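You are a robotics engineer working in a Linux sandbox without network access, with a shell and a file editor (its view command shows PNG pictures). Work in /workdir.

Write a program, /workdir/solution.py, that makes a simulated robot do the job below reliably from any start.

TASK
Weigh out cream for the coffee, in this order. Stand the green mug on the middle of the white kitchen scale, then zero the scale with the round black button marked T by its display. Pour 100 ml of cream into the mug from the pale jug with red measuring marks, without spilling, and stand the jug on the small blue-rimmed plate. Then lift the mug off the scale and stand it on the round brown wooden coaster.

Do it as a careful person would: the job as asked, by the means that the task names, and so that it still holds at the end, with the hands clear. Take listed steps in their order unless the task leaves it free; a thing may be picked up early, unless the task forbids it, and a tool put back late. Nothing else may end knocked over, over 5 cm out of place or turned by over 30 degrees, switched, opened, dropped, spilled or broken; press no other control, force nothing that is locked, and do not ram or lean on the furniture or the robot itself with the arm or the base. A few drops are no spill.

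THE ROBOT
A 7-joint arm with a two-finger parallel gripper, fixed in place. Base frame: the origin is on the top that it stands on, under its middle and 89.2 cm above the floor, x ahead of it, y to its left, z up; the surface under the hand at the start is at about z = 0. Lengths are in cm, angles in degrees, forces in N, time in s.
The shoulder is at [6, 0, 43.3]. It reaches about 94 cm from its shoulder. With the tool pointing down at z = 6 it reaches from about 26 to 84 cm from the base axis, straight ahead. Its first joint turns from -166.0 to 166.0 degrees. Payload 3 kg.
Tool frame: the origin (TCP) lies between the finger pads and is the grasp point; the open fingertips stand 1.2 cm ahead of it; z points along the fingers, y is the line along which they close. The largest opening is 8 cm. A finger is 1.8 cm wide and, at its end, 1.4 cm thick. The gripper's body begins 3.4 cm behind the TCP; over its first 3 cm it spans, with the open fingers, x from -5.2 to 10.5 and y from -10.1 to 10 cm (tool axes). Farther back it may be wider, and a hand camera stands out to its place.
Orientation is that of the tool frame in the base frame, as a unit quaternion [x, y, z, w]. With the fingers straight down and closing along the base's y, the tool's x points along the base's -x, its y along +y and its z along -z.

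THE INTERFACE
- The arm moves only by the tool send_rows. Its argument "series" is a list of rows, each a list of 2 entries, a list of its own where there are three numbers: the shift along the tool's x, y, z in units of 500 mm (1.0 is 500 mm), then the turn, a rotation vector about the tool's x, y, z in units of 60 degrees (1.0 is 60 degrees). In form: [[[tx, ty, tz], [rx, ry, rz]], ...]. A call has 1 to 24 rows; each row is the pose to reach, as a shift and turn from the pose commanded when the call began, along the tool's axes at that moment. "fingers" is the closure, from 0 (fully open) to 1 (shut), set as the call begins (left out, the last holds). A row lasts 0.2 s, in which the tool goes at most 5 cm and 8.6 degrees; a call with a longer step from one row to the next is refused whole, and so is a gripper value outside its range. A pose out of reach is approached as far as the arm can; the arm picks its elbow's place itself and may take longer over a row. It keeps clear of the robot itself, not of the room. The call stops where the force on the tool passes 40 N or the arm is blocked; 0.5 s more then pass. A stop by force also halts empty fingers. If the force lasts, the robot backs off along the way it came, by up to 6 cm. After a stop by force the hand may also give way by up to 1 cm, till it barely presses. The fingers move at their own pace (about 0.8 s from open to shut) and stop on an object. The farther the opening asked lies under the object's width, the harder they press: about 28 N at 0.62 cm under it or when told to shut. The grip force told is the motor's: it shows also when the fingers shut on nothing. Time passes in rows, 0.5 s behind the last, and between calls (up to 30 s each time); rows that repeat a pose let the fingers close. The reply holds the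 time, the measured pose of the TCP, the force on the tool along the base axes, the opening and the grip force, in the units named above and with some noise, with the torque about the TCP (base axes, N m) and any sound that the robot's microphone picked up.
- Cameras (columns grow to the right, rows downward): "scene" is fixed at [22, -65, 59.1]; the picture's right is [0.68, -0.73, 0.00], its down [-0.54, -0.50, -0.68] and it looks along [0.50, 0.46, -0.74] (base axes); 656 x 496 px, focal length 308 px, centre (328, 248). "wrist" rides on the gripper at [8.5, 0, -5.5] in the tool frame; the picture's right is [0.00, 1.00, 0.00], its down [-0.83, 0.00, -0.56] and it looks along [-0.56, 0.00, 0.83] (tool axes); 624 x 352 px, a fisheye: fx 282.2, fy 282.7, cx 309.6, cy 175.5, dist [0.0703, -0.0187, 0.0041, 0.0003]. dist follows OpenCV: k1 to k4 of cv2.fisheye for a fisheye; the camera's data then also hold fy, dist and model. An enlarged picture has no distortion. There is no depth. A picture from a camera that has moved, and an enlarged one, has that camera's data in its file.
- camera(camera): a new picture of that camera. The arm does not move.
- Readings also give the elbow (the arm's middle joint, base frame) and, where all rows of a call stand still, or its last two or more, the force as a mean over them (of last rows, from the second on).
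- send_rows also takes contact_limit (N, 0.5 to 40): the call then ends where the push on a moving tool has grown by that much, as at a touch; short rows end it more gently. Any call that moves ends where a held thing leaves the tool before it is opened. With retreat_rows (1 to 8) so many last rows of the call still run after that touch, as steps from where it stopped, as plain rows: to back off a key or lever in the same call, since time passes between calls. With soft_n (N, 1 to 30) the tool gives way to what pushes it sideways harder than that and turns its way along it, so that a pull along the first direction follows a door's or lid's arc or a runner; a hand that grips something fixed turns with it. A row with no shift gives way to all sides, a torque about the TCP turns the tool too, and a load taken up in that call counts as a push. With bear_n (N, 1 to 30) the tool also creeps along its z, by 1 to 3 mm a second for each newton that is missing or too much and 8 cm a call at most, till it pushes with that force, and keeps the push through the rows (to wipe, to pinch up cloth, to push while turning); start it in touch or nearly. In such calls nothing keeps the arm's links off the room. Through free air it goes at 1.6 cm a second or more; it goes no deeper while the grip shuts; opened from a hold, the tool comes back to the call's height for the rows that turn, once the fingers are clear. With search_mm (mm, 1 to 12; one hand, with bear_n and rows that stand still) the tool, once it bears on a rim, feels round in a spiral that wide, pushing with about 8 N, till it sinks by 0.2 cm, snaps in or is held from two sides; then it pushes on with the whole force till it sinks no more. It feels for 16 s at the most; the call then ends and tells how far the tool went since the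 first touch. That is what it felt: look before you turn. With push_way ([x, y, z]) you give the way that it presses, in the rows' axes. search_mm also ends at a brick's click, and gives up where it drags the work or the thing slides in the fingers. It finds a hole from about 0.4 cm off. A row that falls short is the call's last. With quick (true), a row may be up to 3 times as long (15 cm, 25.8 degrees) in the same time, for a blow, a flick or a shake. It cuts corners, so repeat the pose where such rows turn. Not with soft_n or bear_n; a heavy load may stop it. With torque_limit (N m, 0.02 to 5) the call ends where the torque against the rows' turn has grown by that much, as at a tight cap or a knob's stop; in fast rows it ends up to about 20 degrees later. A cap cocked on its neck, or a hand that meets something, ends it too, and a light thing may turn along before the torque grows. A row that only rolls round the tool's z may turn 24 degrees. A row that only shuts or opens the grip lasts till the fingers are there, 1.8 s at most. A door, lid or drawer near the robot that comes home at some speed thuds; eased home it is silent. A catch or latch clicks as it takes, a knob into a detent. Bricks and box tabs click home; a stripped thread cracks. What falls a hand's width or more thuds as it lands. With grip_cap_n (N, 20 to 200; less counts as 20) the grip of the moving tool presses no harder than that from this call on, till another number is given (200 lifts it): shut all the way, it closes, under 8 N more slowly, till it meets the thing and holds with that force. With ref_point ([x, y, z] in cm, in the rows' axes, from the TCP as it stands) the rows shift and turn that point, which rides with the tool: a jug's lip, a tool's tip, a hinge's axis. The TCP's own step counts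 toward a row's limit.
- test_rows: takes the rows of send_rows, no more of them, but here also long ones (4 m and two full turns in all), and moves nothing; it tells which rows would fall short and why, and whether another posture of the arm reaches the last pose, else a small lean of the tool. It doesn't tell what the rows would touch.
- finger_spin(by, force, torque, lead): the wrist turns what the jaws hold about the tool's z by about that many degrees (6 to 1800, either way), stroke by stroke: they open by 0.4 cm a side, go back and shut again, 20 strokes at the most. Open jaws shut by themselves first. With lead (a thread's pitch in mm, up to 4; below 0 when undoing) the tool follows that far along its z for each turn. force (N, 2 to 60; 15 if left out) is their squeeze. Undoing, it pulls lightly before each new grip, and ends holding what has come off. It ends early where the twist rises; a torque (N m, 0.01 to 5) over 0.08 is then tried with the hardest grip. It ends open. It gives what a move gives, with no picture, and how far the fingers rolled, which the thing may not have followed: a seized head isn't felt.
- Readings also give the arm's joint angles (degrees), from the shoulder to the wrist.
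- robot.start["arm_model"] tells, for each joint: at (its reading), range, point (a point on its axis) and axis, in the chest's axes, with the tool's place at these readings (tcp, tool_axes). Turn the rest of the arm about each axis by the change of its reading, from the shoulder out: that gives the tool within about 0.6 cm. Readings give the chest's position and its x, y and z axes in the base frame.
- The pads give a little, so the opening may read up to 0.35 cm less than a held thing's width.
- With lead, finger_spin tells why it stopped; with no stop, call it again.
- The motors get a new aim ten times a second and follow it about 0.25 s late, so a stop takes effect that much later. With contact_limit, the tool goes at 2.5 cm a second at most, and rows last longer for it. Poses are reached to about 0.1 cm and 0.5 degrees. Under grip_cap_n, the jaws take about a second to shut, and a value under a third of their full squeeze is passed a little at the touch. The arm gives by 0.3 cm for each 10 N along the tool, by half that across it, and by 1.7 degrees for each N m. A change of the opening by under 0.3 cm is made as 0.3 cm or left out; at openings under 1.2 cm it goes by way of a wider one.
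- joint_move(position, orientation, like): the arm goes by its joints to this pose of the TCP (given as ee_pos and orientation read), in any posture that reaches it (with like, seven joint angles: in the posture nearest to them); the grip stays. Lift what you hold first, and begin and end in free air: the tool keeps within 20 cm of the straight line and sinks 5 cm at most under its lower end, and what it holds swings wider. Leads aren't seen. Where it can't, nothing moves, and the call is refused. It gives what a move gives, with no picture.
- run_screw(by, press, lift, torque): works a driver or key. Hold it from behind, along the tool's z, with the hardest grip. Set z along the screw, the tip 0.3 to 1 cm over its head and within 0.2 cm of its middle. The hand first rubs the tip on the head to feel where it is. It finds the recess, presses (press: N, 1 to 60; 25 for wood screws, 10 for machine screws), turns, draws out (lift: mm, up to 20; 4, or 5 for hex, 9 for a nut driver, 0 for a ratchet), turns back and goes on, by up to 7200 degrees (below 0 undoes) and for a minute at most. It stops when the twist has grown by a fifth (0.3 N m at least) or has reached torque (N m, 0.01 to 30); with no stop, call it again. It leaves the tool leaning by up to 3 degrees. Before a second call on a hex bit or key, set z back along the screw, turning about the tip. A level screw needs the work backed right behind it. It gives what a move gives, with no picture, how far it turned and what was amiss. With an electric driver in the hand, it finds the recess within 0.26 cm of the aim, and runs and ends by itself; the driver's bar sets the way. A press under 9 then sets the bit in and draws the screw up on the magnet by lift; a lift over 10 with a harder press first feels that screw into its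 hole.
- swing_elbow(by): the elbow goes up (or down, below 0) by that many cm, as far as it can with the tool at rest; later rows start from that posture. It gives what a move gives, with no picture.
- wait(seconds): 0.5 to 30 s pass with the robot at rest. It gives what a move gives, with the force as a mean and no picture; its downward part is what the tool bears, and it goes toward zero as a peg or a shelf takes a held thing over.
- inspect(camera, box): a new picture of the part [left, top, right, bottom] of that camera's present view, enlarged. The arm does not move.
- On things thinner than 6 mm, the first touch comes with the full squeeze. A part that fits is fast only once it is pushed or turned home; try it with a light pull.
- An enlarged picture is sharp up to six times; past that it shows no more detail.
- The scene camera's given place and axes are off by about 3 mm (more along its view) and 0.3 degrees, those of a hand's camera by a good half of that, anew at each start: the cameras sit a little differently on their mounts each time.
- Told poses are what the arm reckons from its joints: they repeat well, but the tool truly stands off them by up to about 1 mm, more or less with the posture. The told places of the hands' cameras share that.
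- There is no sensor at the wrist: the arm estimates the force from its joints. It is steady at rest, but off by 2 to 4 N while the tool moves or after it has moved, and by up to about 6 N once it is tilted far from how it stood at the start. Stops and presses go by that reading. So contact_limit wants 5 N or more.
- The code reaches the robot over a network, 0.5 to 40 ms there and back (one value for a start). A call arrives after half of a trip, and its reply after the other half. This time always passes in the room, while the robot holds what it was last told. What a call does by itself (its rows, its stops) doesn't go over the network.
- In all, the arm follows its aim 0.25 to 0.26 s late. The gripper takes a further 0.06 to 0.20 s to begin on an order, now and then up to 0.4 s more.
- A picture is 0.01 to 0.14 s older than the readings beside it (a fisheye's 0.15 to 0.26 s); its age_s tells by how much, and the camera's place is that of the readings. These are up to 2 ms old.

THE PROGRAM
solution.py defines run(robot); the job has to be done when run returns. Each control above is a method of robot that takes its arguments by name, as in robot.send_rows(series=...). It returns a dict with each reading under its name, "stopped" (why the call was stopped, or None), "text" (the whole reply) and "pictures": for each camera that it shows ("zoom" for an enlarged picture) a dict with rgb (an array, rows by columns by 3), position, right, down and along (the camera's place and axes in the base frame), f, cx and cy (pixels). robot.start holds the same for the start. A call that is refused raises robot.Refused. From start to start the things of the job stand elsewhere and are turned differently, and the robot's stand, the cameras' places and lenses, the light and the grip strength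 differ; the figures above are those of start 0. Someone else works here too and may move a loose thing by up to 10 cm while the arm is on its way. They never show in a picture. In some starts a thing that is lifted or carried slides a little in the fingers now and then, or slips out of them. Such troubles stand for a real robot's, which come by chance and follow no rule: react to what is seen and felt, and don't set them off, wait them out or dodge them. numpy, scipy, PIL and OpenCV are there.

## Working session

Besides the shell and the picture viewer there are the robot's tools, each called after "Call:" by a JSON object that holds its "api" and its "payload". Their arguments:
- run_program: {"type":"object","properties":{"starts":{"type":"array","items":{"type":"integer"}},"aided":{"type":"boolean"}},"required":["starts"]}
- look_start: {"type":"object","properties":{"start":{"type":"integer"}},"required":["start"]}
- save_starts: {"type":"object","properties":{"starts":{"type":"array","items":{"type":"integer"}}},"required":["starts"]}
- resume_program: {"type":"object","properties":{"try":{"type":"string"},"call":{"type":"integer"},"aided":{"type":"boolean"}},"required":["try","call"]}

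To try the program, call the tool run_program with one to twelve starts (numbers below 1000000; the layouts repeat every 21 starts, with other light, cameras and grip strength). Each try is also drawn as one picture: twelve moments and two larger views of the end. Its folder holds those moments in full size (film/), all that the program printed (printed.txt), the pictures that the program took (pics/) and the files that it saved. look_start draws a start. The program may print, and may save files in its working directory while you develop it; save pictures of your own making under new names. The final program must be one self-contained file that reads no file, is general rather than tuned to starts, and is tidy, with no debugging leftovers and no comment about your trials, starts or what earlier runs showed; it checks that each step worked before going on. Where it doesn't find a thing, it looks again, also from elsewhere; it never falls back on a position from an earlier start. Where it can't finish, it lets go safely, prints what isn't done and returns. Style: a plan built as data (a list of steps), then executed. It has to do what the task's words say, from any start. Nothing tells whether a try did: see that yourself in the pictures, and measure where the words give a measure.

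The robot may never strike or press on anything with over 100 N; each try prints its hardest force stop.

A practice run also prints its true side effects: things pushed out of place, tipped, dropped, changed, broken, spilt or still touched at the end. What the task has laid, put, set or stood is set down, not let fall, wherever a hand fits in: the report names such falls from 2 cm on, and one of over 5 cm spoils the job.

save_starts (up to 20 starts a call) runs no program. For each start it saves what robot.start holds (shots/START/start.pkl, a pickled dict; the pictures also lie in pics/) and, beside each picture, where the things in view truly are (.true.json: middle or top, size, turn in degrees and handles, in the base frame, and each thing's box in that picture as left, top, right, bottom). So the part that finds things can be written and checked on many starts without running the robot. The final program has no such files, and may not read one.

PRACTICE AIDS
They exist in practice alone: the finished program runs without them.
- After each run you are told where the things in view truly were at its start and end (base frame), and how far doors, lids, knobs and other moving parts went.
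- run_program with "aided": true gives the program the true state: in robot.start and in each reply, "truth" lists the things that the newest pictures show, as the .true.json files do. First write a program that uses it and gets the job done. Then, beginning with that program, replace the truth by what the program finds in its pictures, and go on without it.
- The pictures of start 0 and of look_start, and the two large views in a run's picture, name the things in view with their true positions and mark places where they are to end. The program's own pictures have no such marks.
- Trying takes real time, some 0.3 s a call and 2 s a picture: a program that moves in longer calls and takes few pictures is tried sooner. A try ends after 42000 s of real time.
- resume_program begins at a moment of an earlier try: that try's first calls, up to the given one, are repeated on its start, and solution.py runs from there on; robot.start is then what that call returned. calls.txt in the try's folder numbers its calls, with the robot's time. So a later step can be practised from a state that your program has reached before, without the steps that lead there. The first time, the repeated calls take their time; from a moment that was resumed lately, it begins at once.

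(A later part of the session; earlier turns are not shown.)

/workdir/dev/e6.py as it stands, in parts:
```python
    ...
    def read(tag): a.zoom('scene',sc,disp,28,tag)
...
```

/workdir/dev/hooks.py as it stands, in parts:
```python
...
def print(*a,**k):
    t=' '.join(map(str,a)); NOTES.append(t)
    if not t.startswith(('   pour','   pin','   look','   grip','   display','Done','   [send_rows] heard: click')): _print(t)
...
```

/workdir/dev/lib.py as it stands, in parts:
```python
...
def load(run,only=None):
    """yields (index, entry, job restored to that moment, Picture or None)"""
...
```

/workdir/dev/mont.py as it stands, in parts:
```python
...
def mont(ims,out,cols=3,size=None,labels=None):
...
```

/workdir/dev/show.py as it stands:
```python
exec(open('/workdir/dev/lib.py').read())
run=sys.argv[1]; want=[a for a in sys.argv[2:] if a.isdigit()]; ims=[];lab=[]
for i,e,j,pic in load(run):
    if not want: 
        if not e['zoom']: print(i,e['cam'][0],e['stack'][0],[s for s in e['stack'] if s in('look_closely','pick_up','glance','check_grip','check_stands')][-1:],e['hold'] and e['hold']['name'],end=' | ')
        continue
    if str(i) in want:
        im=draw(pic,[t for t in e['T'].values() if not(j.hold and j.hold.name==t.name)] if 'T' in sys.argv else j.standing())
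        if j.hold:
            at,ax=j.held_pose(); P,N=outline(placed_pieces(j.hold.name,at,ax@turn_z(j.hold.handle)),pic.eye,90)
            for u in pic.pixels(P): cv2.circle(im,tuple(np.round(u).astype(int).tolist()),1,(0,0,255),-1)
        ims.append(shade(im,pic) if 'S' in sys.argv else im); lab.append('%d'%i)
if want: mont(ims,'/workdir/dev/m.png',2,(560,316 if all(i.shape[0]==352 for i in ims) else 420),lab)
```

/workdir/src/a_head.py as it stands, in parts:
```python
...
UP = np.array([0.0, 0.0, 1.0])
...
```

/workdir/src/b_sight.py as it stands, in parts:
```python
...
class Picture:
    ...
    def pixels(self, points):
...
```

View /workdir/dev/m.png

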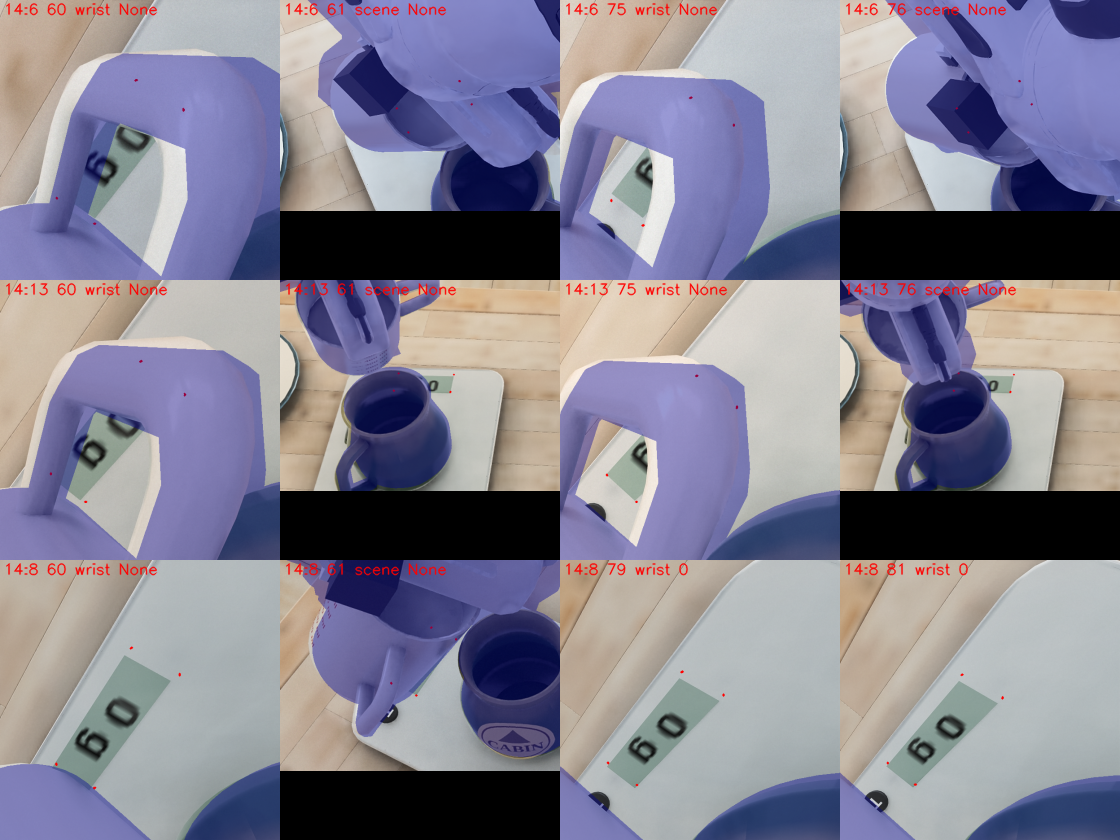

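```bash
cd /workdir && export OPENBLAS_NUM_THREADS=1 && cat > dev/t2.py <<'E'
import pickle,glob,numpy as np
for d in sorted(glob.glob('/workdir/runs/014_start*'))+['/workdir/runs/012_start0']:
    st,L=pickle.load(open(d+'/log.pkl','rb'))
    print(d)
    for i,e in enumerate(L):
        r=e['rep']
        if e['call']=='send_rows' and 'contact_limit' in e['kw'] and (r.get('stopped') or 'zero_scale' in e['stack'] and e['kw']['contact_limit']!=8):
            print('  ',i,[s for s in e['stack'] if s in('zero_scale','lower','pick_up','recover')],e['hold'] and e['hold']['name'],e['kw'],'z',r['ee_pos'][2],'F',r['ft_force'],'t',r['time_s'],(r['stopped'] or '')[:110])
E
python3 dev/t2.py | cut -c1-260 | head -120
```

```text
/workdir/runs/014_start1
   29 ['lower'] mug {'contact_limit': 5} z 10.83 F [-1.4, 0.9, -3.2] t 48.0 stopped in row 9: the force on the tool changed by as much as was asked; the commanded pose now lies on the ro
   42 ['zero_scale'] None {'contact_limit': 6} z 3.14 F [-1.2, 0.2, 3.6] t 66.6 stopped in row 8: the force on the tool changed by as much as was asked; the commanded pose now lies on the ro
   134 ['lower'] jug {'contact_limit': 5} z 12.15 F [-1.7, 0.2, -3.2] t 142.0 stopped in row 10: the force on the tool changed by as much as was asked; the commanded pose now lies on the r
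   155 ['lower'] mug {'contact_limit': 5} z 9.85 F [0.1, -0.1, -3.5] t 168.9 stopped in row 8: the force on the tool changed by as much as was asked; the commanded pose now lies on the ro
/workdir/runs/014_start10
   54 ['lower'] mug {'contact_limit': 5} z 10.83 F [-0.1, 0.7, -3.3] t 85.4 stopped in row 8: the force on the tool changed by as much as was asked; the commanded pose now lies on the ro
   67 ['zero_scale'] None {'contact_limit': 6} z 3.15 F [-0.3, 0.8, 2.0] t 102.7 stopped in row 8: the force on the tool passed its limit at 40 N (the readings are from after the stop); the c
   161 ['lower'] jug {'contact_limit': 5} z 12.22 F [0.3, 0.6, -5.6] t 183.9 stopped in row 9: the force on the tool changed by as much as was asked; the commanded pose now lies on the ro
   182 ['lower'] mug {'contact_limit': 5} z 9.85 F [-1.0, 0.3, -5.0] t 210.0 stopped in row 8: the force on the tool changed by as much as was asked; the commanded pose now lies on the ro
/workdir/runs/014_start13
   27 ['lower'] mug {'contact_limit': 5} z 10.82 F [0.8, 2.7, -1.2] t 43.9 stopped in row 8: the force on the tool changed by as much as was asked; the commanded pose now lies on the ro
   40 ['zero_scale'] None {'contact_limit': 6} z 3.19 F [0.5, 1.7, 6.5] t 60.5 stopped in row 7: the force on the tool changed by as much as was asked; the commanded pose now lies on the ro
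   85 ['recover', 'lower'] jug {'contact_limit': 5} z 10.33 F [1.3, 0.6, -3.0] t 109.8 stopped in row 8: the force on the tool changed by as much as was asked; the commanded pose now lies on the ro
   130 ['recover', 'lower'] jug {'contact_limit': 5} z 10.39 F [1.8, -1.6, -3.5] t 157.2 stopped in row 8: the force on the tool changed by as much as was asked; the commanded pose now lies on the ro
   175 ['recover', 'lower'] jug {'contact_limit': 5} z 10.35 F [1.0, 0.2, -4.6] t 204.8 stopped in row 9: the force on the tool changed by as much as was asked; the commanded pose now lies on the ro
   220 ['recover', 'lower'] jug {'contact_limit': 5} z 10.39 F [-0.6, 0.7, -2.8] t 252.3 stopped in row 8: the force on the tool changed by as much as was asked; the commanded pose now lies on the ro
   265 ['recover', 'lower'] jug {'contact_limit': 5} z 10.28 F [1.8, 2.3, -4.0] t 299.8 stopped in row 10: the force on the tool changed by as much as was asked; the commanded pose now lies on the r
/workdir/runs/014_start19
   32 ['lower'] mug {'contact_limit': 5} z 10.81 F [-0.9, -0.9, -3.2] t 54.9 stopped in row 8: the force on the tool changed by as much as was asked; the commanded pose now lies on the ro
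   45 ['zero_scale'] None {'contact_limit': 6} z 3.19 F [-0.2, 1.0, 3.6] t 71.7 stopped in row 8: the force on the tool passed its limit at 40 N (the readings are from after the stop); the c
   132 ['lower'] jug {'contact_limit': 5} z 12.15 F [0.4, 0.0, -2.4] t 145.7 stopped in row 10: the force on the tool changed by as much as was asked; the commanded pose now lies on the r
   156 ['lower'] mug {'contact_limit': 5} z 9.79 F [-0.1, 0.1, -4.1] t 179.2 stopped in row 9: the force on the tool passed its limit at 46 N (the readings are from after the stop); the c
/workdir/runs/014_start2
/workdir/runs/014_start20
   34 ['lower'] mug {'contact_limit': 5} z 10.74 F [1.1, 0.8, -4.7] t 62.1 stopped in row 9: the force on the tool changed by as much as was asked; the commanded pose now lies on the ro
   47 ['zero_scale'] None {'contact_limit': 6} z 3.04 F [-0.5, 1.2, 0.2] t 79.2 stopped in row 8: the force on the tool changed by as much as was asked; the commanded pose now lies on the ro
   140 ['lower'] jug {'contact_limit': 5} z 12.26 F [2.0, 3.9, -3.4] t 163.3 stopped in row 10: the force on the tool changed by as much as was asked; the commanded pose now lies on the r
   161 ['lower'] mug {'contact_limit': 5} z 9.93 F [0.7, 1.2, -4.5] t 188.8 stopped in row 8: the force on the tool changed by as much as was asked; the commanded pose now lies on the ro
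/workdir/runs/014_start4
   28 ['lower'] mug {'contact_limit': 5} z 11.07 F [0.3, -0.5, -2.1] t 46.8 stopped in row 6: the force on the tool changed by as much as was asked; the commanded pose now lies on the ro
   29 ['lower'] mug {'contact_limit': 5} z 11.0 F [0.6, -1.1, -1.4] t 48.4 stopped in row 6: the force on the tool changed by as much as was asked; the commanded pose now lies on the ro
   42 ['zero_scale'] None {'contact_limit': 6} z 3.1 F [0.7, -0.7, 2.5] t 66.3 stopped in row 8: the force on the tool changed by as much as was asked; the commanded pose now lies on the ro
   127 ['lower'] jug {'contact_limit': 6} z 12.74 F [0.2, -1.2, -2.6] t 142.9 stopped in row 4: the force on the tool changed by as much as was asked; the commanded pose now lies on the ro
   128 ['lower'] jug {'contact_limit': 5} z 12.69 F [1.2, 0.1, -2.6] t 144.5 stopped in row 5: the force on the tool changed by as much as was asked; the commanded pose now lies on the ro
   149 ['lower'] mug {'contact_limit': 5} z 9.78 F [-1.0, 1.7, -1.6] t 172.4 stopped in row 10: the force on the tool changed by as much as was asked; the commanded pose now lies on the r
/workdir/runs/014_start5
   27 ['lower'] mug {'contact_limit': 5} z 10.81 F [0.4, -0.5, -0.9] t 47.8 stopped in row 8: the force on the tool changed by as much as was asked; the commanded pose now lies on the ro
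   40 ['zero_scale'] None {'contact_limit': 6} z 3.18 F [-0.8, 0.3, 4.3] t 64.5 stopped in row 8: the force on the tool changed by as much as was asked; the commanded pose now lies on the ro
   133 ['lower'] jug {'contact_limit': 5} z 12.47 F [-1.0, 0.0, -2.6] t 142.2 stopped in row 7: the force on the tool changed by as much as was asked; the commanded pose now lies on the ro
   134 ['lower'] jug {'contact_limit': 5} z 12.45 F [-0.3, -0.3, -1.5] t 143.9 stopped in row 6: the force on the tool changed by as much as was asked; the commanded pose now lies on the ro
   155 ['lower'] mug {'contact_limit': 5} z 9.79 F [0.2, -0.2, -2.1] t 169.9 stopped in row 9: the force on the tool changed by as much as was asked; the commanded pose now lies on the ro
/workdir/runs/014_start6
   27 ['lower'] mug {'contact_limit': 5} z 10.84 F [1.7, -1.5, -3.2] t 47.6 stopped in row 8: the force on the tool changed by as much as was asked; the commanded pose now lies on the ro
   40 ['zero_scale'] None {'contact_limit': 6} z 3.19 F [0.7, 0.4, 1.3] t 64.8 stopped in row 8: the force on the tool changed by as much as was asked; the commanded pose now lies on the ro
   85 ['recover', 'lower'] jug {'contact_limit': 5} z 10.29 F [0.5, 0.5, -5.3] t 112.9 stopped in row 8: the force on the tool changed by as much as was asked; the commanded pose now lies on the ro
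   130 ['recover', 'lower'] jug {'contact_limit': 5} z 10.32 F [2.1, 0.3, -5.1] t 159.8 stopped in row 8: the force on the tool changed by as much as was asked; the commanded pose now lies on the ro
   175 ['recover', 'lower'] jug {'contact_limit': 5} z 10.32 F [0.5, 0.5, -6.3] t 206.3 stopped in row 8: the force on the tool changed by as much as was asked; the commanded pose now lies on the ro
   220 ['recover', 'lower'] jug {'contact_limit': 5} z 10.34 F [0.4, 0.7, -6.4] t 253.2 stopped in row 8: the force on the tool changed by as much as was asked; the commanded pose now lies on the ro
   265 ['recover', 'lower'] jug {'contact_limit': 5} z 10.33 F [0.5, 0.1, -6.7] t 299.7 stopped in row 8: the force on the tool changed by as much as was asked; the commanded pose now lies on the ro
/workdir/runs/014_start7
   43 ['lower'] mug {'contact_limit': 5} z 10.95 F [-0.9, 1.8, -1.2] t 73.2 stopped in row 8: the force on the tool changed by as much as was asked; the commanded pose now lies on the ro
   56 ['zero_scale'] None {'contact_limit': 6} z 3.15 F [1.0, -0.7, 3.6] t 90.7 stopped in row 8: the force on the tool changed by as much as was asked; the commanded pose now lies on the ro
   174 ['lower'] jug {'contact_limit': 5} z 12.23 F [1.7, 1.8, -3.3] t 168.6 stopped in row 8: the force on the tool changed by as much as was asked; the commanded pose now lies on the ro
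   233 ['lower'] mug {'contact_limit': 5} z 9.82 F [2.2, 0.1, -1.6] t 245.1 stopped in row 8: the force on the tool changed by as much as was asked; the commanded pose now lies on the ro
/workdir/runs/014_start8
   26 ['lower'] mug {'contact_limit': 6} z 12.1 F [0.3, -0.9, -2.9] t 43.9 stopped in row 4: the force on the tool changed by as much as was asked; the commanded pose now lies on the ro
   27 ['lower'] mug {'contact_limit': 5} z 12.08 F [-0.1, -0.2, -1.3] t 45.6 stopped in row 6: the force on the tool changed by as much as was asked; the commanded pose now lies on the ro
   40 ['zero_scale'] None {'contact_limit': 6} z 3.14 F [-1.2, -1.8, 3.6] t 62.4 stopped in row 8: the force on the tool changed by as much as was asked; the commanded pose now lies on the ro
   130 ['lower'] jug {'contact_limit': 5} z 12.15 F [0.6, -2.2, -4.0] t 137.5 stopped in row 10: the force on the tool changed by as much as was asked; the commanded pose now lies on the r
   151 ['lower'] mug {'contact_limit': 5} z 9.9 F [-1.9, -1.8, -4.8] t 168.9 stopped in row 7: the force on the tool changed by as much as was asked; the commanded pose now lies on the ro
/workdir/runs/014_start9
   37 ['lower'] mug {'contact_limit': 5} z 10.82 F [-0.5, 0.5, -2.3] t 64.4 stopped in row 9: the force on the tool changed by as much as was asked; the commanded pose now lies on the ro
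   50 ['zero_scale'] None {'contact_limit': 6} z 3.23 F [-4.7, -1.5, 3.1] t 80.4 stopped in row 7: the force on the tool changed by as much as was asked; the commanded pose now lies on the ro
   143 ['lower'] jug {'contact_limit': 5} z 12.25 F [-4.2, 0.8, -2.9] t 156.6 stopped in row 10: the force on the tool changed by as much as was asked; the commanded pose now lies on the r
   164 ['lower'] mug {'contact_limit': 5} z 10.38 F [-2.5, -1.1, -2.6] t 182.5 stopped in row 4: the force on the tool changed by as much as was asked; the commanded pose now lies on the ro
/workdir/runs/012_start0
   31 ['lower'] mug {'contact_limit': 5} z 10.81 F [0.0, -1.0, -2.8] t 50.6 stopped in row 9: the force on the tool changed by as much as was asked; the commanded pose now lies on the ro
   44 ['zero_scale'] None {'contact_limit': 6} z 3.16 F [-0.1, -0.8, 3.0] t 68.5 stopped in row 8: the force on the tool changed by as much as was asked; the commanded pose now lies on the ro
   188 ['lower'] jug {'contact_limit': 5} z 12.85 F [0.0, -1.1, -2.0] t 178.4 stopped in row 8: the force on the tool changed by as much as was asked; the commanded pose now lies on the ro
   211 ['lower'] mug {'contact_limit': 5} z 9.84 F [0.6, -0.2, -2.3] t 213.9 stopped in row 9: the force on the tool changed by as much as was asked; the commanded pose now lies on the ro
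```

```bash
cd /workdir && export OPENBLAS_NUM_THREADS=1 && cat > dev/t3.py <<'E'
import pickle,glob,numpy as np,sys
d,a,b=sys.argv[1],int(sys.argv[2]),int(sys.argv[3])
st,L=pickle.load(open('/workdir/runs/'+d+'/log.pkl','rb'))
for i,e in list(enumerate(L))[a:b]:
    r=e['rep']
    print(i,e['call'],e['stack'][-4:-2],e['kw'] if e['call']!='joint_move' else '',*[r.get(k) for k in('ee_pos','ft_force','moment','finger_gap','finger_force','time_s')],(r.get('stopped') or '')[:200])
E
python3 dev/t3.py 014_start19 150 163; python3 dev/t3.py 014_start19 42 48; cat runs/014_start19/notes.txt | tail -22; ls runs/014_start19 runs/014_start19/film; cat runs/014_start19/calls.txt | sed -n 150,162p | cut -c1-200
```

```text
150 send_rows ['stand', 'carry'] {} [11.34, -22.16, 13.04] [-0.6, 0.6, -4.1] [-0.32, 0.05, -0.06] 0.73 30.8 172.6 
151 camera ['g', 'check_grip'] {'camera': 'wrist'} None None None None None None 
152 camera ['glance', 'glance'] {'camera': 'scene'} None None None None None None 
153 send_rows ['stand', 'lower'] {} [11.19, -22.1, 10.42] [-1.3, -0.1, -3.4] [-0.31, 0.0, -0.12] 0.73 30.6 174.7 
154 send_rows ['stand', 'lower'] {} [11.28, -20.66, 10.37] [-0.5, -0.8, -4.2] [-0.12, 0.06, 0.01] 0.73 31.2 175.8 
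155 send_rows ['stand'] {'contact_limit': 6} [11.23, -20.65, 10.35] [-0.5, -0.9, -4.3] [-0.11, 0.05, 0.02] 0.73 31.4 176.9 
156 send_rows ['stand'] {'contact_limit': 5} [11.23, -20.64, 9.79] [-0.1, 0.1, -4.1] [-0.2, -0.03, 0.02] 0.75 30.9 179.2 stopped in row 9: the force on the tool passed its limit at 46 N (the readings are from after the stop); the commanded pose is now the measured one
157 send_rows ['stand'] {'fingers': 0.7} [11.24, -20.67, 9.76] [-0.1, 0.4, 0.9] [-0.1, -0.1, 0.03] 2.44 0.1 179.9 stopped in row 1: the force on the tool passed its limit at 40 N (the readings are from after the stop); the commanded pose is now the measured one
158 send_rows ['stand', 'lower'] {} [11.28, -20.62, 13.31] [-1.0, 1.1, -0.5] [-0.15, 0.06, -0.13] 0.7 0.0 181.4 
159 send_rows ['stand', 'lower'] {} [11.2, -20.68, 18.78] [-0.5, 0.9, 0.0] [-0.16, -0.16, -0.03] 0.7 0.1 182.7 
160 joint_move ['look_closely', 'view']  [32.8, -31.19, 40.13] [-0.3, 0.9, 0.5] [0.01, -0.12, -0.04] 0.7 0.1 185.4 
161 joint_move ['look_closely', 'view']  [14.51, -19.94, 36.86] [-0.1, -0.5, 0.3] [-0.05, -0.12, -0.02] 0.7 0.0 188.3 
162 camera ['g', 'look_closely'] {'camera': 'wrist'} None None None None None None 
42 camera ['glance', 'glance'] {'camera': 'scene'} None None None None None None 
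43 send_rows ['zero_scale'] {} [45.99, -0.11, 8.29] [-0.8, -0.2, 1.9] [-0.01, -0.01, 0.0] 0.0 23.8 67.3 
44 send_rows [] {'contact_limit': 8} [46.0, -0.14, 3.9] [-0.6, 0.9, 1.5] [-0.3, -0.11, 0.11] 0.0 23.5 69.7 
45 send_rows [] {'contact_limit': 6} [46.07, -0.12, 3.19] [-0.2, 1.0, 3.6] [-0.27, -0.06, 0.04] 0.0 0.1 71.7 stopped in row 8: the force on the tool passed its limit at 40 N (the readings are from after the stop); the commanded pose is now the measured one
46 send_rows ['zero_scale'] {} [45.97, -0.13, 20.18] [-1.3, 0.8, -0.3] [-0.07, 0.04, -0.02] 0.0 0.1 74.4 
47 wait [] {'seconds': 1.0} [45.97, -0.15, 20.16] [-1.1, 0.6, -0.2] [-0.04, 0.04, -0.04] 0.0 0.1 75.9 
   pour 62.9 88 123.5
   pour 63.1 91 124.7
   pour 63.1 93 125.9
   pour 63.3 95 127.0
   pour 63.4 98 128.2
The scale shows 99 g of cream.
Done: pour 100 ml of cream into the mug.
   grip jug gap 0.36 d [-0.17  0.21 -0.25] tilt 1 yaw 12 t 135.4
   grip jug gap 0.36 d [-0.19  0.24 -0.14] tilt 1 yaw 12 t 141.4
   pin plate True 0.73 err 0.32 dz 0.0 yaw 0
   look jug False [ 81. -11.   2.] t 152.2
Done: stand the jug on the plate.
   pin mug False 0.68 err 0.31 dz 0.0 yaw 1
   pin mug False 0.68 err 0.31 dz 0.0 yaw 1
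   grip mug gap 0.73 d [-0.    0.38  0.05] tilt 1 yaw 8 t 165.1
   grip mug gap 0.73 d [-0.05  0.34 -0.03] tilt 1 yaw 8 t 172.6
   pin coaster True 0.51 err 0.31 dz 0.0 yaw 0
   [stopped] send_rows stopped in row 9: the force on the tool passed its limit at 46 N (the readings are from after the stop); the commanded pose is now the measured one t 179.2
   [stopped] send_rows stopped in row 1: the force on the tool passed its limit at 40 N (the readings are from after the stop); the commanded pose is now the measured one t 179.9
   look mug False [ 13. -18.   1.] t 188.3
Done: stand the mug on the coaster.
   real 2560 s, cpu 24 s, sim 188 s, calls 163runs/014_start19:
calls.txt
film
film.png
log.pkl
notes.txt
pics
printed.txt
solution.py

runs/014_start19/film:
00_0s.png
01_15s.png
02_34s.png
03_47s.png
04_63s.png
05_80s.png
06_90s.png
07_106s.png
08_126s.png
09_141s.png
10_165s.png
11_188s.png
150 169.0 s send_rows
151 172.6 s send_rows
152 172.6 s camera
153 172.6 s camera
154 174.7 s send_rows
155 175.8 s send_rows
156 176.9 s send_rows
157 179.2 s send_rows
158 179.9 s send_rows
159 181.4 s send_rows
160 182.7 s send_rows
161 185.4 s joint_move
162 188.3 s joint_move
```

```bash
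cd /workdir && grep -H "truth\]\|stopped\]\|crutch\|Trying\|moved" runs/014_start*/notes.txt | cut -c1-230; echo; grep -v "   pour" runs/014_start7/notes.txt | tail -50 | cut -c1-200
```

```text
runs/014_start10/notes.txt:   [crutch] jug
runs/014_start10/notes.txt:   [truth] mug moved [32.3 -1.3  0. ] -> [32.8 -7.7  0. ] yaw -83->-82 tilt 0 t 48.8 tcp [35.57, 0.08, 12.82]
runs/014_start10/notes.txt:   [crutch] mug
runs/014_start10/notes.txt:Trying to stand the mug on the middle of the scale: the mug is no longer where it was.
runs/014_start10/notes.txt:   [stopped] send_rows stopped in row 8: the force on the tool passed its limit at 40 N (the readings are from after the stop); the commanded pose is now the measured one t 102.7
runs/014_start10/notes.txt:The coaster has been moved.
runs/014_start10/notes.txt:   [crutch] coaster
runs/014_start13/notes.txt:Trying to pour 100 ml of cream into the mug: the display cannot be read.
runs/014_start13/notes.txt:Trying to pour 100 ml of cream into the mug: the display cannot be read.
runs/014_start13/notes.txt:Trying to pour 100 ml of cream into the mug: the display cannot be read.
runs/014_start13/notes.txt:Trying to pour 100 ml of cream into the mug: the display cannot be read.
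runs/014_start13/notes.txt:Trying to pour 100 ml of cream into the mug: the display cannot be read.
runs/014_start19/notes.txt:   [stopped] send_rows stopped in row 8: the force on the tool passed its limit at 40 N (the readings are from after the stop); the commanded pose is now the measured one t 71.7
runs/014_start19/notes.txt:   [stopped] send_rows stopped in row 9: the force on the tool passed its limit at 46 N (the readings are from after the stop); the commanded pose is now the measured one t 179.2
runs/014_start19/notes.txt:   [stopped] send_rows stopped in row 1: the force on the tool passed its limit at 40 N (the readings are from after the stop); the commanded pose is now the measured one t 179.9
runs/014_start2/notes.txt:Trying to find the things: the arm finds no way there.
runs/014_start4/notes.txt:   [crutch] jug
runs/014_start6/notes.txt:Trying to pour 100 ml of cream into the mug: the display cannot be read.
runs/014_start6/notes.txt:Trying to pour 100 ml of cream into the mug: the display cannot be read.
runs/014_start6/notes.txt:Trying to pour 100 ml of cream into the mug: the display cannot be read.
runs/014_start6/notes.txt:Trying to pour 100 ml of cream into the mug: the display cannot be read.
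runs/014_start6/notes.txt:Trying to pour 100 ml of cream into the mug: the display cannot be read.
runs/014_start7/notes.txt:   [truth] mug moved [25.1 17.5  0. ] -> [23.1 10.4  0. ] yaw -157->-157 tilt 0 t 32.6 tcp [26.48, 20.76, 12.81]
runs/014_start7/notes.txt:   [crutch] mug
runs/014_start7/notes.txt:Trying to stand the mug on the middle of the scale: the mug is no longer where it was.
runs/014_start7/notes.txt:   [stopped] send_rows stopped in row 5: the held thing left the tool; the commanded pose is now the measured one t 189.7
runs/014_start7/notes.txt:Trying to stand the mug on the coaster: a move was cut short (stopped in row 5: the held thing left the tool; the commanded pose is now the measured one).
runs/014_start7/notes.txt:   [crutch] mug
runs/014_start7/notes.txt:   [stopped] send_rows stopped in row 4: the held thing left the tool; the commanded pose is now the measured one t 212.7
runs/014_start7/notes.txt:Trying to stand the mug on the coaster: a move was cut short (stopped in row 4: the held thing left the tool; the commanded pose is now the measured one).
runs/014_start7/notes.txt:   [crutch] mug
runs/014_start8/notes.txt:   [crutch] mug
runs/014_start9/notes.txt:   [crutch] jug

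Trying to stand the mug on the middle of the scale: the mug is no longer where it was.
   look mug True 0.65 err 0.25 dz 0.0 yaw 1 t 42.8
   look jug True 0.69 err 0.27 dz 0.0 yaw 0 t 46.3
   pin mug True 0.55 err 0.48 dz 0.0 yaw 1
   pin mug False 0.55 err 0.48 dz 0.0 yaw 1
   grip mug gap 0.84 d [ 0.16  0.22 -0.23] tilt 3 yaw -3 t 64.2
   grip mug gap 0.74 d [-0.01  0.21 -0.2 ] tilt 2 yaw -1 t 69.2
   pin scale False 0.73 err 0.11 dz 0.0 yaw -0
   look mug True 0.68 err 0.28 dz 0.0 yaw 0 t 79.8
Done: stand the mug on the middle of the scale.
   display 380
   pin scale True 0.63 err 0.16 dz 0.0 yaw -0
   [send_rows] heard: click t 90.7
   display 0
Done: zero the scale.
   pin jug True 0.70 err 0.15 dz 0.0 yaw 0
   pin jug True 0.50 err 0.11 dz 0.0 yaw 0
   grip jug gap 0.28 d [-0.25 -0.12 -0.17] tilt 1 yaw -0 t 110.2
   grip jug gap 0.28 d [-0.29 -0.09 -0.12] tilt 1 yaw -0 t 115.0
   pin scale True 0.45 err 0.08 dz 0.0 yaw 0
The scale shows 101 g of cream.
Done: pour 100 ml of cream into the mug.
   grip jug gap 0.28 d [-0.26 -0.04 -0.22] tilt 1 yaw -0 t 160.0
   grip jug gap 0.28 d [-0.29 -0.05 -0.25] tilt 1 yaw 0 t 164.6
   pin plate True 0.65 err 0.31 dz 0.0 yaw 0
   look jug False [ 83. -11.   2.] t 175.7
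Done: stand the jug on the plate.
   pin mug False 0.68 err 0.28 dz 0.0 yaw 0
   pin mug False 0.68 err 0.28 dz 0.0 yaw 0
   grip mug gap 0.62 d [-0.03  0.16 -2.54] tilt 4 yaw -1 t 187.8
   [stopped] send_rows stopped in row 5: the held thing left the tool; the commanded pose is now the measured one t 189.7
Trying to stand the mug on the coaster: a move was cut short (stopped in row 5: the held thing left the tool; the commanded pose is now the measured one).
   [crutch] mug
   look mug False [52. 10.  2.] t 198.1
   look jug False [ 83. -11.   2.] t 200.9
   pin mug False 0.50 err 0.00 dz 0.0 yaw 0
   pin mug False 0.50 err 0.00 dz 0.0 yaw 0
   [stopped] send_rows stopped in row 4: the held thing left the tool; the commanded pose is now the measured one t 212.7
Trying to stand the mug on the coaster: a move was cut short (stopped in row 4: the held thing left the tool; the commanded pose is now the measured one).
   [crutch] mug
   look mug False [52. 10.  2.] t 221.2
   look jug False [ 83. -11.   2.] t 224.0
   pin mug False 0.50 err 0.00 dz 0.0 yaw 0
   pin mug False 0.50 err 0.00 dz 0.0 yaw 0
   grip mug gap 0.56 d [-0.15  0.08 -0.02] tilt 0 yaw 1 t 235.8
   grip mug gap 0.56 d [-0.03  0.06  0.03] tilt 0 yaw 1 t 240.6
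   pin coaster True 0.61 err 0.22 dz 0.0 yaw 0
   look mug False [ 32. -10.   1.] t 251.2
Done: stand the mug on the coaster.
   real 3124 s, cpu 29 s, sim 251 s, calls 239
```

```bash
cd /workdir && python3 dev/t3.py 014_start7 180 236 | cut -c1-250
```

```text
180 send_rows ['stand'] {'fingers': 0.7} [83.35, -8.79, 40.22] [2.9, -2.1, 0.4] [0.11, 0.26, -0.03] 2.39 0.0 177.9 
181 joint_move ['stand', 'pick_up']  [55.04, 7.49, 19.82] [3.6, 0.7, 0.4] [0.0, 0.31, 0.12] 2.39 0.1 180.8 
182 camera ['stand', 'pick_up'] {'camera': 'wrist'} None None None None None None 
183 send_rows ['stand', 'pick_up'] {} [55.03, 7.43, 14.61] [1.2, 2.2, 0.3] [-0.27, 0.14, 0.08] 2.39 0.1 182.2 
184 camera ['stand', 'pick_up'] {'camera': 'wrist'} None None None None None None 
185 send_rows ['stand'] {'contact_limit': 8} [55.03, 7.42, 10.79] [1.3, 0.7, -0.6] [-0.14, 0.17, 0.21] 2.39 0.1 184.7 
186 send_rows ['stand'] {'fingers': 1.0} [55.02, 7.44, 10.81] [1.0, 1.7, -0.4] [-0.16, 0.17, 0.17] 0.81 44.2 186.5 
187 send_rows ['stand', 'pick_up'] {} [54.99, 7.46, 13.04] [0.4, -0.4, -4.1] [0.09, 0.32, -0.07] 0.62 43.7 187.8 
188 camera ['g', 'check_grip'] {'camera': 'wrist'} None None None None None None 
189 camera ['glance', 'glance'] {'camera': 'scene'} None None None None None None 
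190 test_rows ['stand'] {} None None None None None None 
191 send_rows ['stand', 'carry'] {} [52.45, 4.83, 13.05] [0.8, -0.3, 1.1] [0.12, 0.12, 0.02] 0.0 33.9 189.7 stopped in row 5: the held thing left the tool; the commanded pose is now the measured one
192 wait [] {'seconds': 0.5} [52.45, 4.84, 13.05] [0.9, -0.2, 1.1] [0.1, 0.11, 0.03] 0.0 34.2 190.8 
193 send_rows [] {'fingers': 0.7} [52.45, 4.84, 13.05] [0.8, -0.2, 1.2] [0.11, 0.12, 0.01] 2.39 0.1 192.3 
194 send_rows [] {'contact_limit': 15} [52.38, 4.83, 20.99] [0.1, 0.0, -0.9] [-0.02, 0.1, -0.09] 2.39 0.0 196.2 
195 camera ['glance', 'glance'] {'camera': 'wrist'} None None None None None None 
196 camera ['glance', 'glance'] {'camera': 'scene'} None None None None None None 
197 joint_move ['look_closely', 'view']  [53.32, 12.04, 37.86] [2.3, -0.3, -1.1] [0.05, 0.18, -0.13] 2.39 0.1 198.1 
198 camera ['g', 'look_closely'] {'camera': 'wrist'} None None None None None None 
199 joint_move ['look_closely', 'view']  [82.05, -9.18, 40.28] [-0.6, -0.2, 0.7] [-0.04, 0.03, -0.09] 2.39 0.1 200.9 
200 camera ['g', 'look_closely'] {'camera': 'wrist'} None None None None None None 
201 send_rows ['stand'] {'fingers': 0.7} [82.04, -9.17, 40.25] [-0.7, -0.2, 0.6] [-0.05, 0.03, -0.09] 2.39 0.0 203.1 
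202 joint_move ['stand', 'pick_up']  [54.48, 7.24, 19.82] [2.5, 1.6, 0.1] [-0.03, 0.22, 0.13] 2.39 0.0 205.8 
203 camera ['stand', 'pick_up'] {'camera': 'wrist'} None None None None None None 
204 send_rows ['stand', 'pick_up'] {} [54.49, 7.16, 14.6] [1.2, 0.4, 1.4] [-0.04, 0.07, 0.15] 2.39 0.0 207.2 
205 camera ['stand', 'pick_up'] {'camera': 'wrist'} None None None None None None 
206 send_rows ['stand'] {'contact_limit': 8} [54.52, 7.19, 10.81] [-0.7, 1.0, 0.8] [-0.07, -0.09, 0.17] 2.39 0.0 209.7 
207 send_rows ['stand'] {'fingers': 1.0} [54.52, 7.21, 10.82] [-1.4, 1.3, 1.0] [0.04, -0.12, 0.19] 0.71 44.4 211.2 
208 send_rows ['stand', 'pick_up'] {} [54.5, 7.19, 13.05] [0.7, -1.1, 1.4] [0.04, -0.04, -0.06] 0.0 33.7 212.7 stopped in row 4: the held thing left the tool; the commanded pose is now the measured one
209 wait [] {'seconds': 0.5} [54.49, 7.19, 13.05] [-0.5, -0.5, 0.1] [0.05, -0.02, -0.05] 0.0 34.1 213.7 
210 send_rows [] {'fingers': 0.7} [54.49, 7.19, 13.05] [0.1, -0.4, -0.5] [0.06, -0.03, -0.05] 2.39 0.0 215.4 
211 send_rows [] {'contact_limit': 15} [54.5, 7.18, 21.02] [1.9, 1.6, -1.0] [-0.18, 0.23, 0.03] 2.39 0.1 219.3 
212 camera ['glance', 'glance'] {'camera': 'wrist'} None None None None None None 
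213 camera ['glance', 'glance'] {'camera': 'scene'} None None None None None None 
214 joint_move ['look_closely', 'view']  [53.13, 11.78, 37.86] [1.2, 0.4, 0.0] [-0.09, 0.14, -0.07] 2.39 0.1 221.2 
215 camera ['g', 'look_closely'] {'camera': 'wrist'} None None None None None None 
216 joint_move ['look_closely', 'view']  [82.02, -9.18, 40.25] [-1.2, 1.1, -0.8] [-0.22, -0.16, -0.06] 2.39 0.0 224.0 
217 camera ['g', 'look_closely'] {'camera': 'wrist'} None None None None None None 
218 send_rows ['stand'] {'fingers': 0.7} [82.0, -9.15, 40.27] [-1.1, 0.9, -0.6] [-0.23, -0.15, -0.08] 2.39 0.1 226.2 
219 joint_move ['stand', 'pick_up']  [54.2, 6.92, 19.77] [1.9, 0.3, 2.2] [0.06, 0.1, 0.08] 2.39 0.2 228.9 
220 camera ['stand', 'pick_up'] {'camera': 'wrist'} None None None None None None 
221 send_rows ['stand', 'pick_up'] {} [54.23, 6.96, 14.6] [1.7, 1.1, 3.7] [-0.08, 0.07, 0.22] 2.39 0.2 230.3 
222 camera ['stand', 'pick_up'] {'camera': 'wrist'} None None None None None None 
223 send_rows ['stand'] {'contact_limit': 8} [54.22, 6.96, 10.79] [0.4, 2.1, 1.1] [-0.26, 0.0, 0.18] 2.39 0.2 232.8 
224 send_rows ['stand'] {'fingers': 1.0} [54.25, 6.98, 10.81] [-0.4, 2.9, 0.4] [-0.22, -0.12, 0.07] 0.56 43.9 234.5 
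225 send_rows ['stand', 'pick_up'] {} [54.22, 6.96, 13.03] [-0.7, 1.7, -5.2] [-0.29, -0.09, 0.02] 0.56 44.1 235.8 
226 camera ['g', 'check_grip'] {'camera': 'wrist'} None None None None None None 
227 camera ['glance', 'glance'] {'camera': 'scene'} None None None None None None 
228 test_rows ['stand'] {} None None None None None None 
229 send_rows ['stand', 'carry'] {} [34.7, -12.76, 12.97] [2.5, 1.9, -4.1] [-0.26, 0.16, 0.05] 0.56 44.2 240.6 
230 camera ['g', 'check_grip'] {'camera': 'wrist'} None None None None None None 
231 camera ['glance', 'glance'] {'camera': 'scene'} None None None None None None 
232 send_rows ['stand'] {'contact_limit': 6} [34.7, -13.01, 10.29] [1.0, 0.9, -2.2] [-0.2, -0.06, 0.28] 0.56 44.5 242.9 
233 send_rows ['stand'] {'contact_limit': 5} [34.79, -13.01, 9.82] [2.2, 0.1, -1.6] [-0.16, 0.03, 0.13] 0.56 44.3 245.1 stopped in row 8: the force on the tool changed by as much as was asked; the commanded pose now lies on the row's line, as far alo
234 send_rows ['stand'] {'fingers': 0.7} [34.71, -12.96, 9.82] [2.8, -0.4, 1.9] [0.07, 0.23, 0.08] 2.45 0.1 246.6 
235 send_rows ['stand', 'lower'] {} [34.67, -12.98, 13.3] [-0.2, 0.8, 0.0] [-0.02, 0.07, 0.0] 2.45 0.1 248.2 
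```

```bash
cd /workdir && export OPENBLAS_NUM_THREADS=1 && python3 dev/show.py 14:7 184 188 205 222 226 198
```

```text
(no output)
```

View /workdir/dev/m.png

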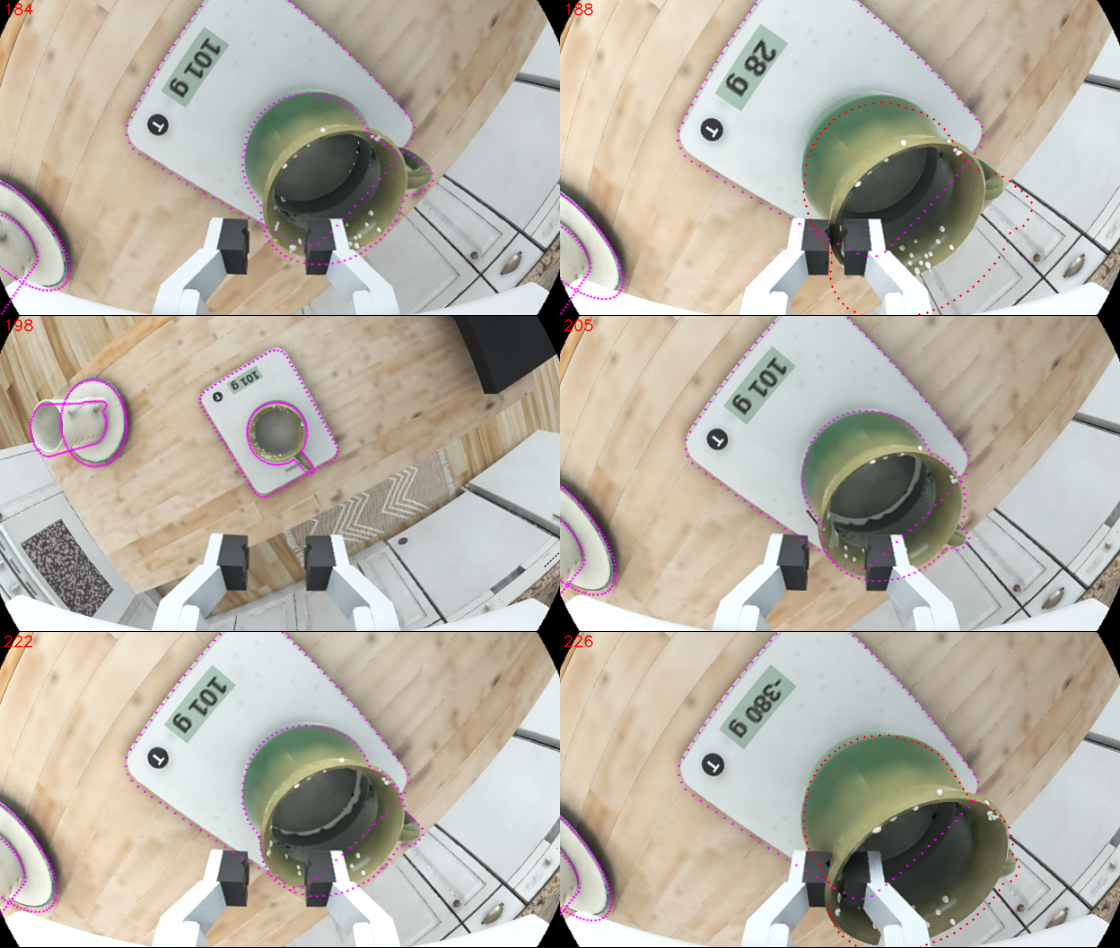

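```bash
cd /workdir && export OPENBLAS_NUM_THREADS=1 && cat > dev/t4.py <<'E'
exec(open('/workdir/dev/lib.py').read())
ims=[];lab=[]
for s in (1,4,5,7,8,9,10,19,20):
    got=[(i,e,j,pic) for i,e,j,pic in load('14:%d'%s,lambda i,e:'check_stands' in e['stack'] and e['kw']['camera']=='wrist')]
    i,e,j,pic=got[1]
    u=pic.pixels(e['T']['jug'].at+6*UP).astype(int)
    im=cv2.copyMakeBorder(pic.rgb[...,::-1],100,100,100,100,0)[u[1]+10:u[1]+190,u[0]+10:u[0]+190]
    ims.append(im); lab.append('%d %d'%(s,i))
mont(ims,'dev/m.png',3,(360,360),lab)
E
python3 dev/t4.py
```

```text
(no output)
```

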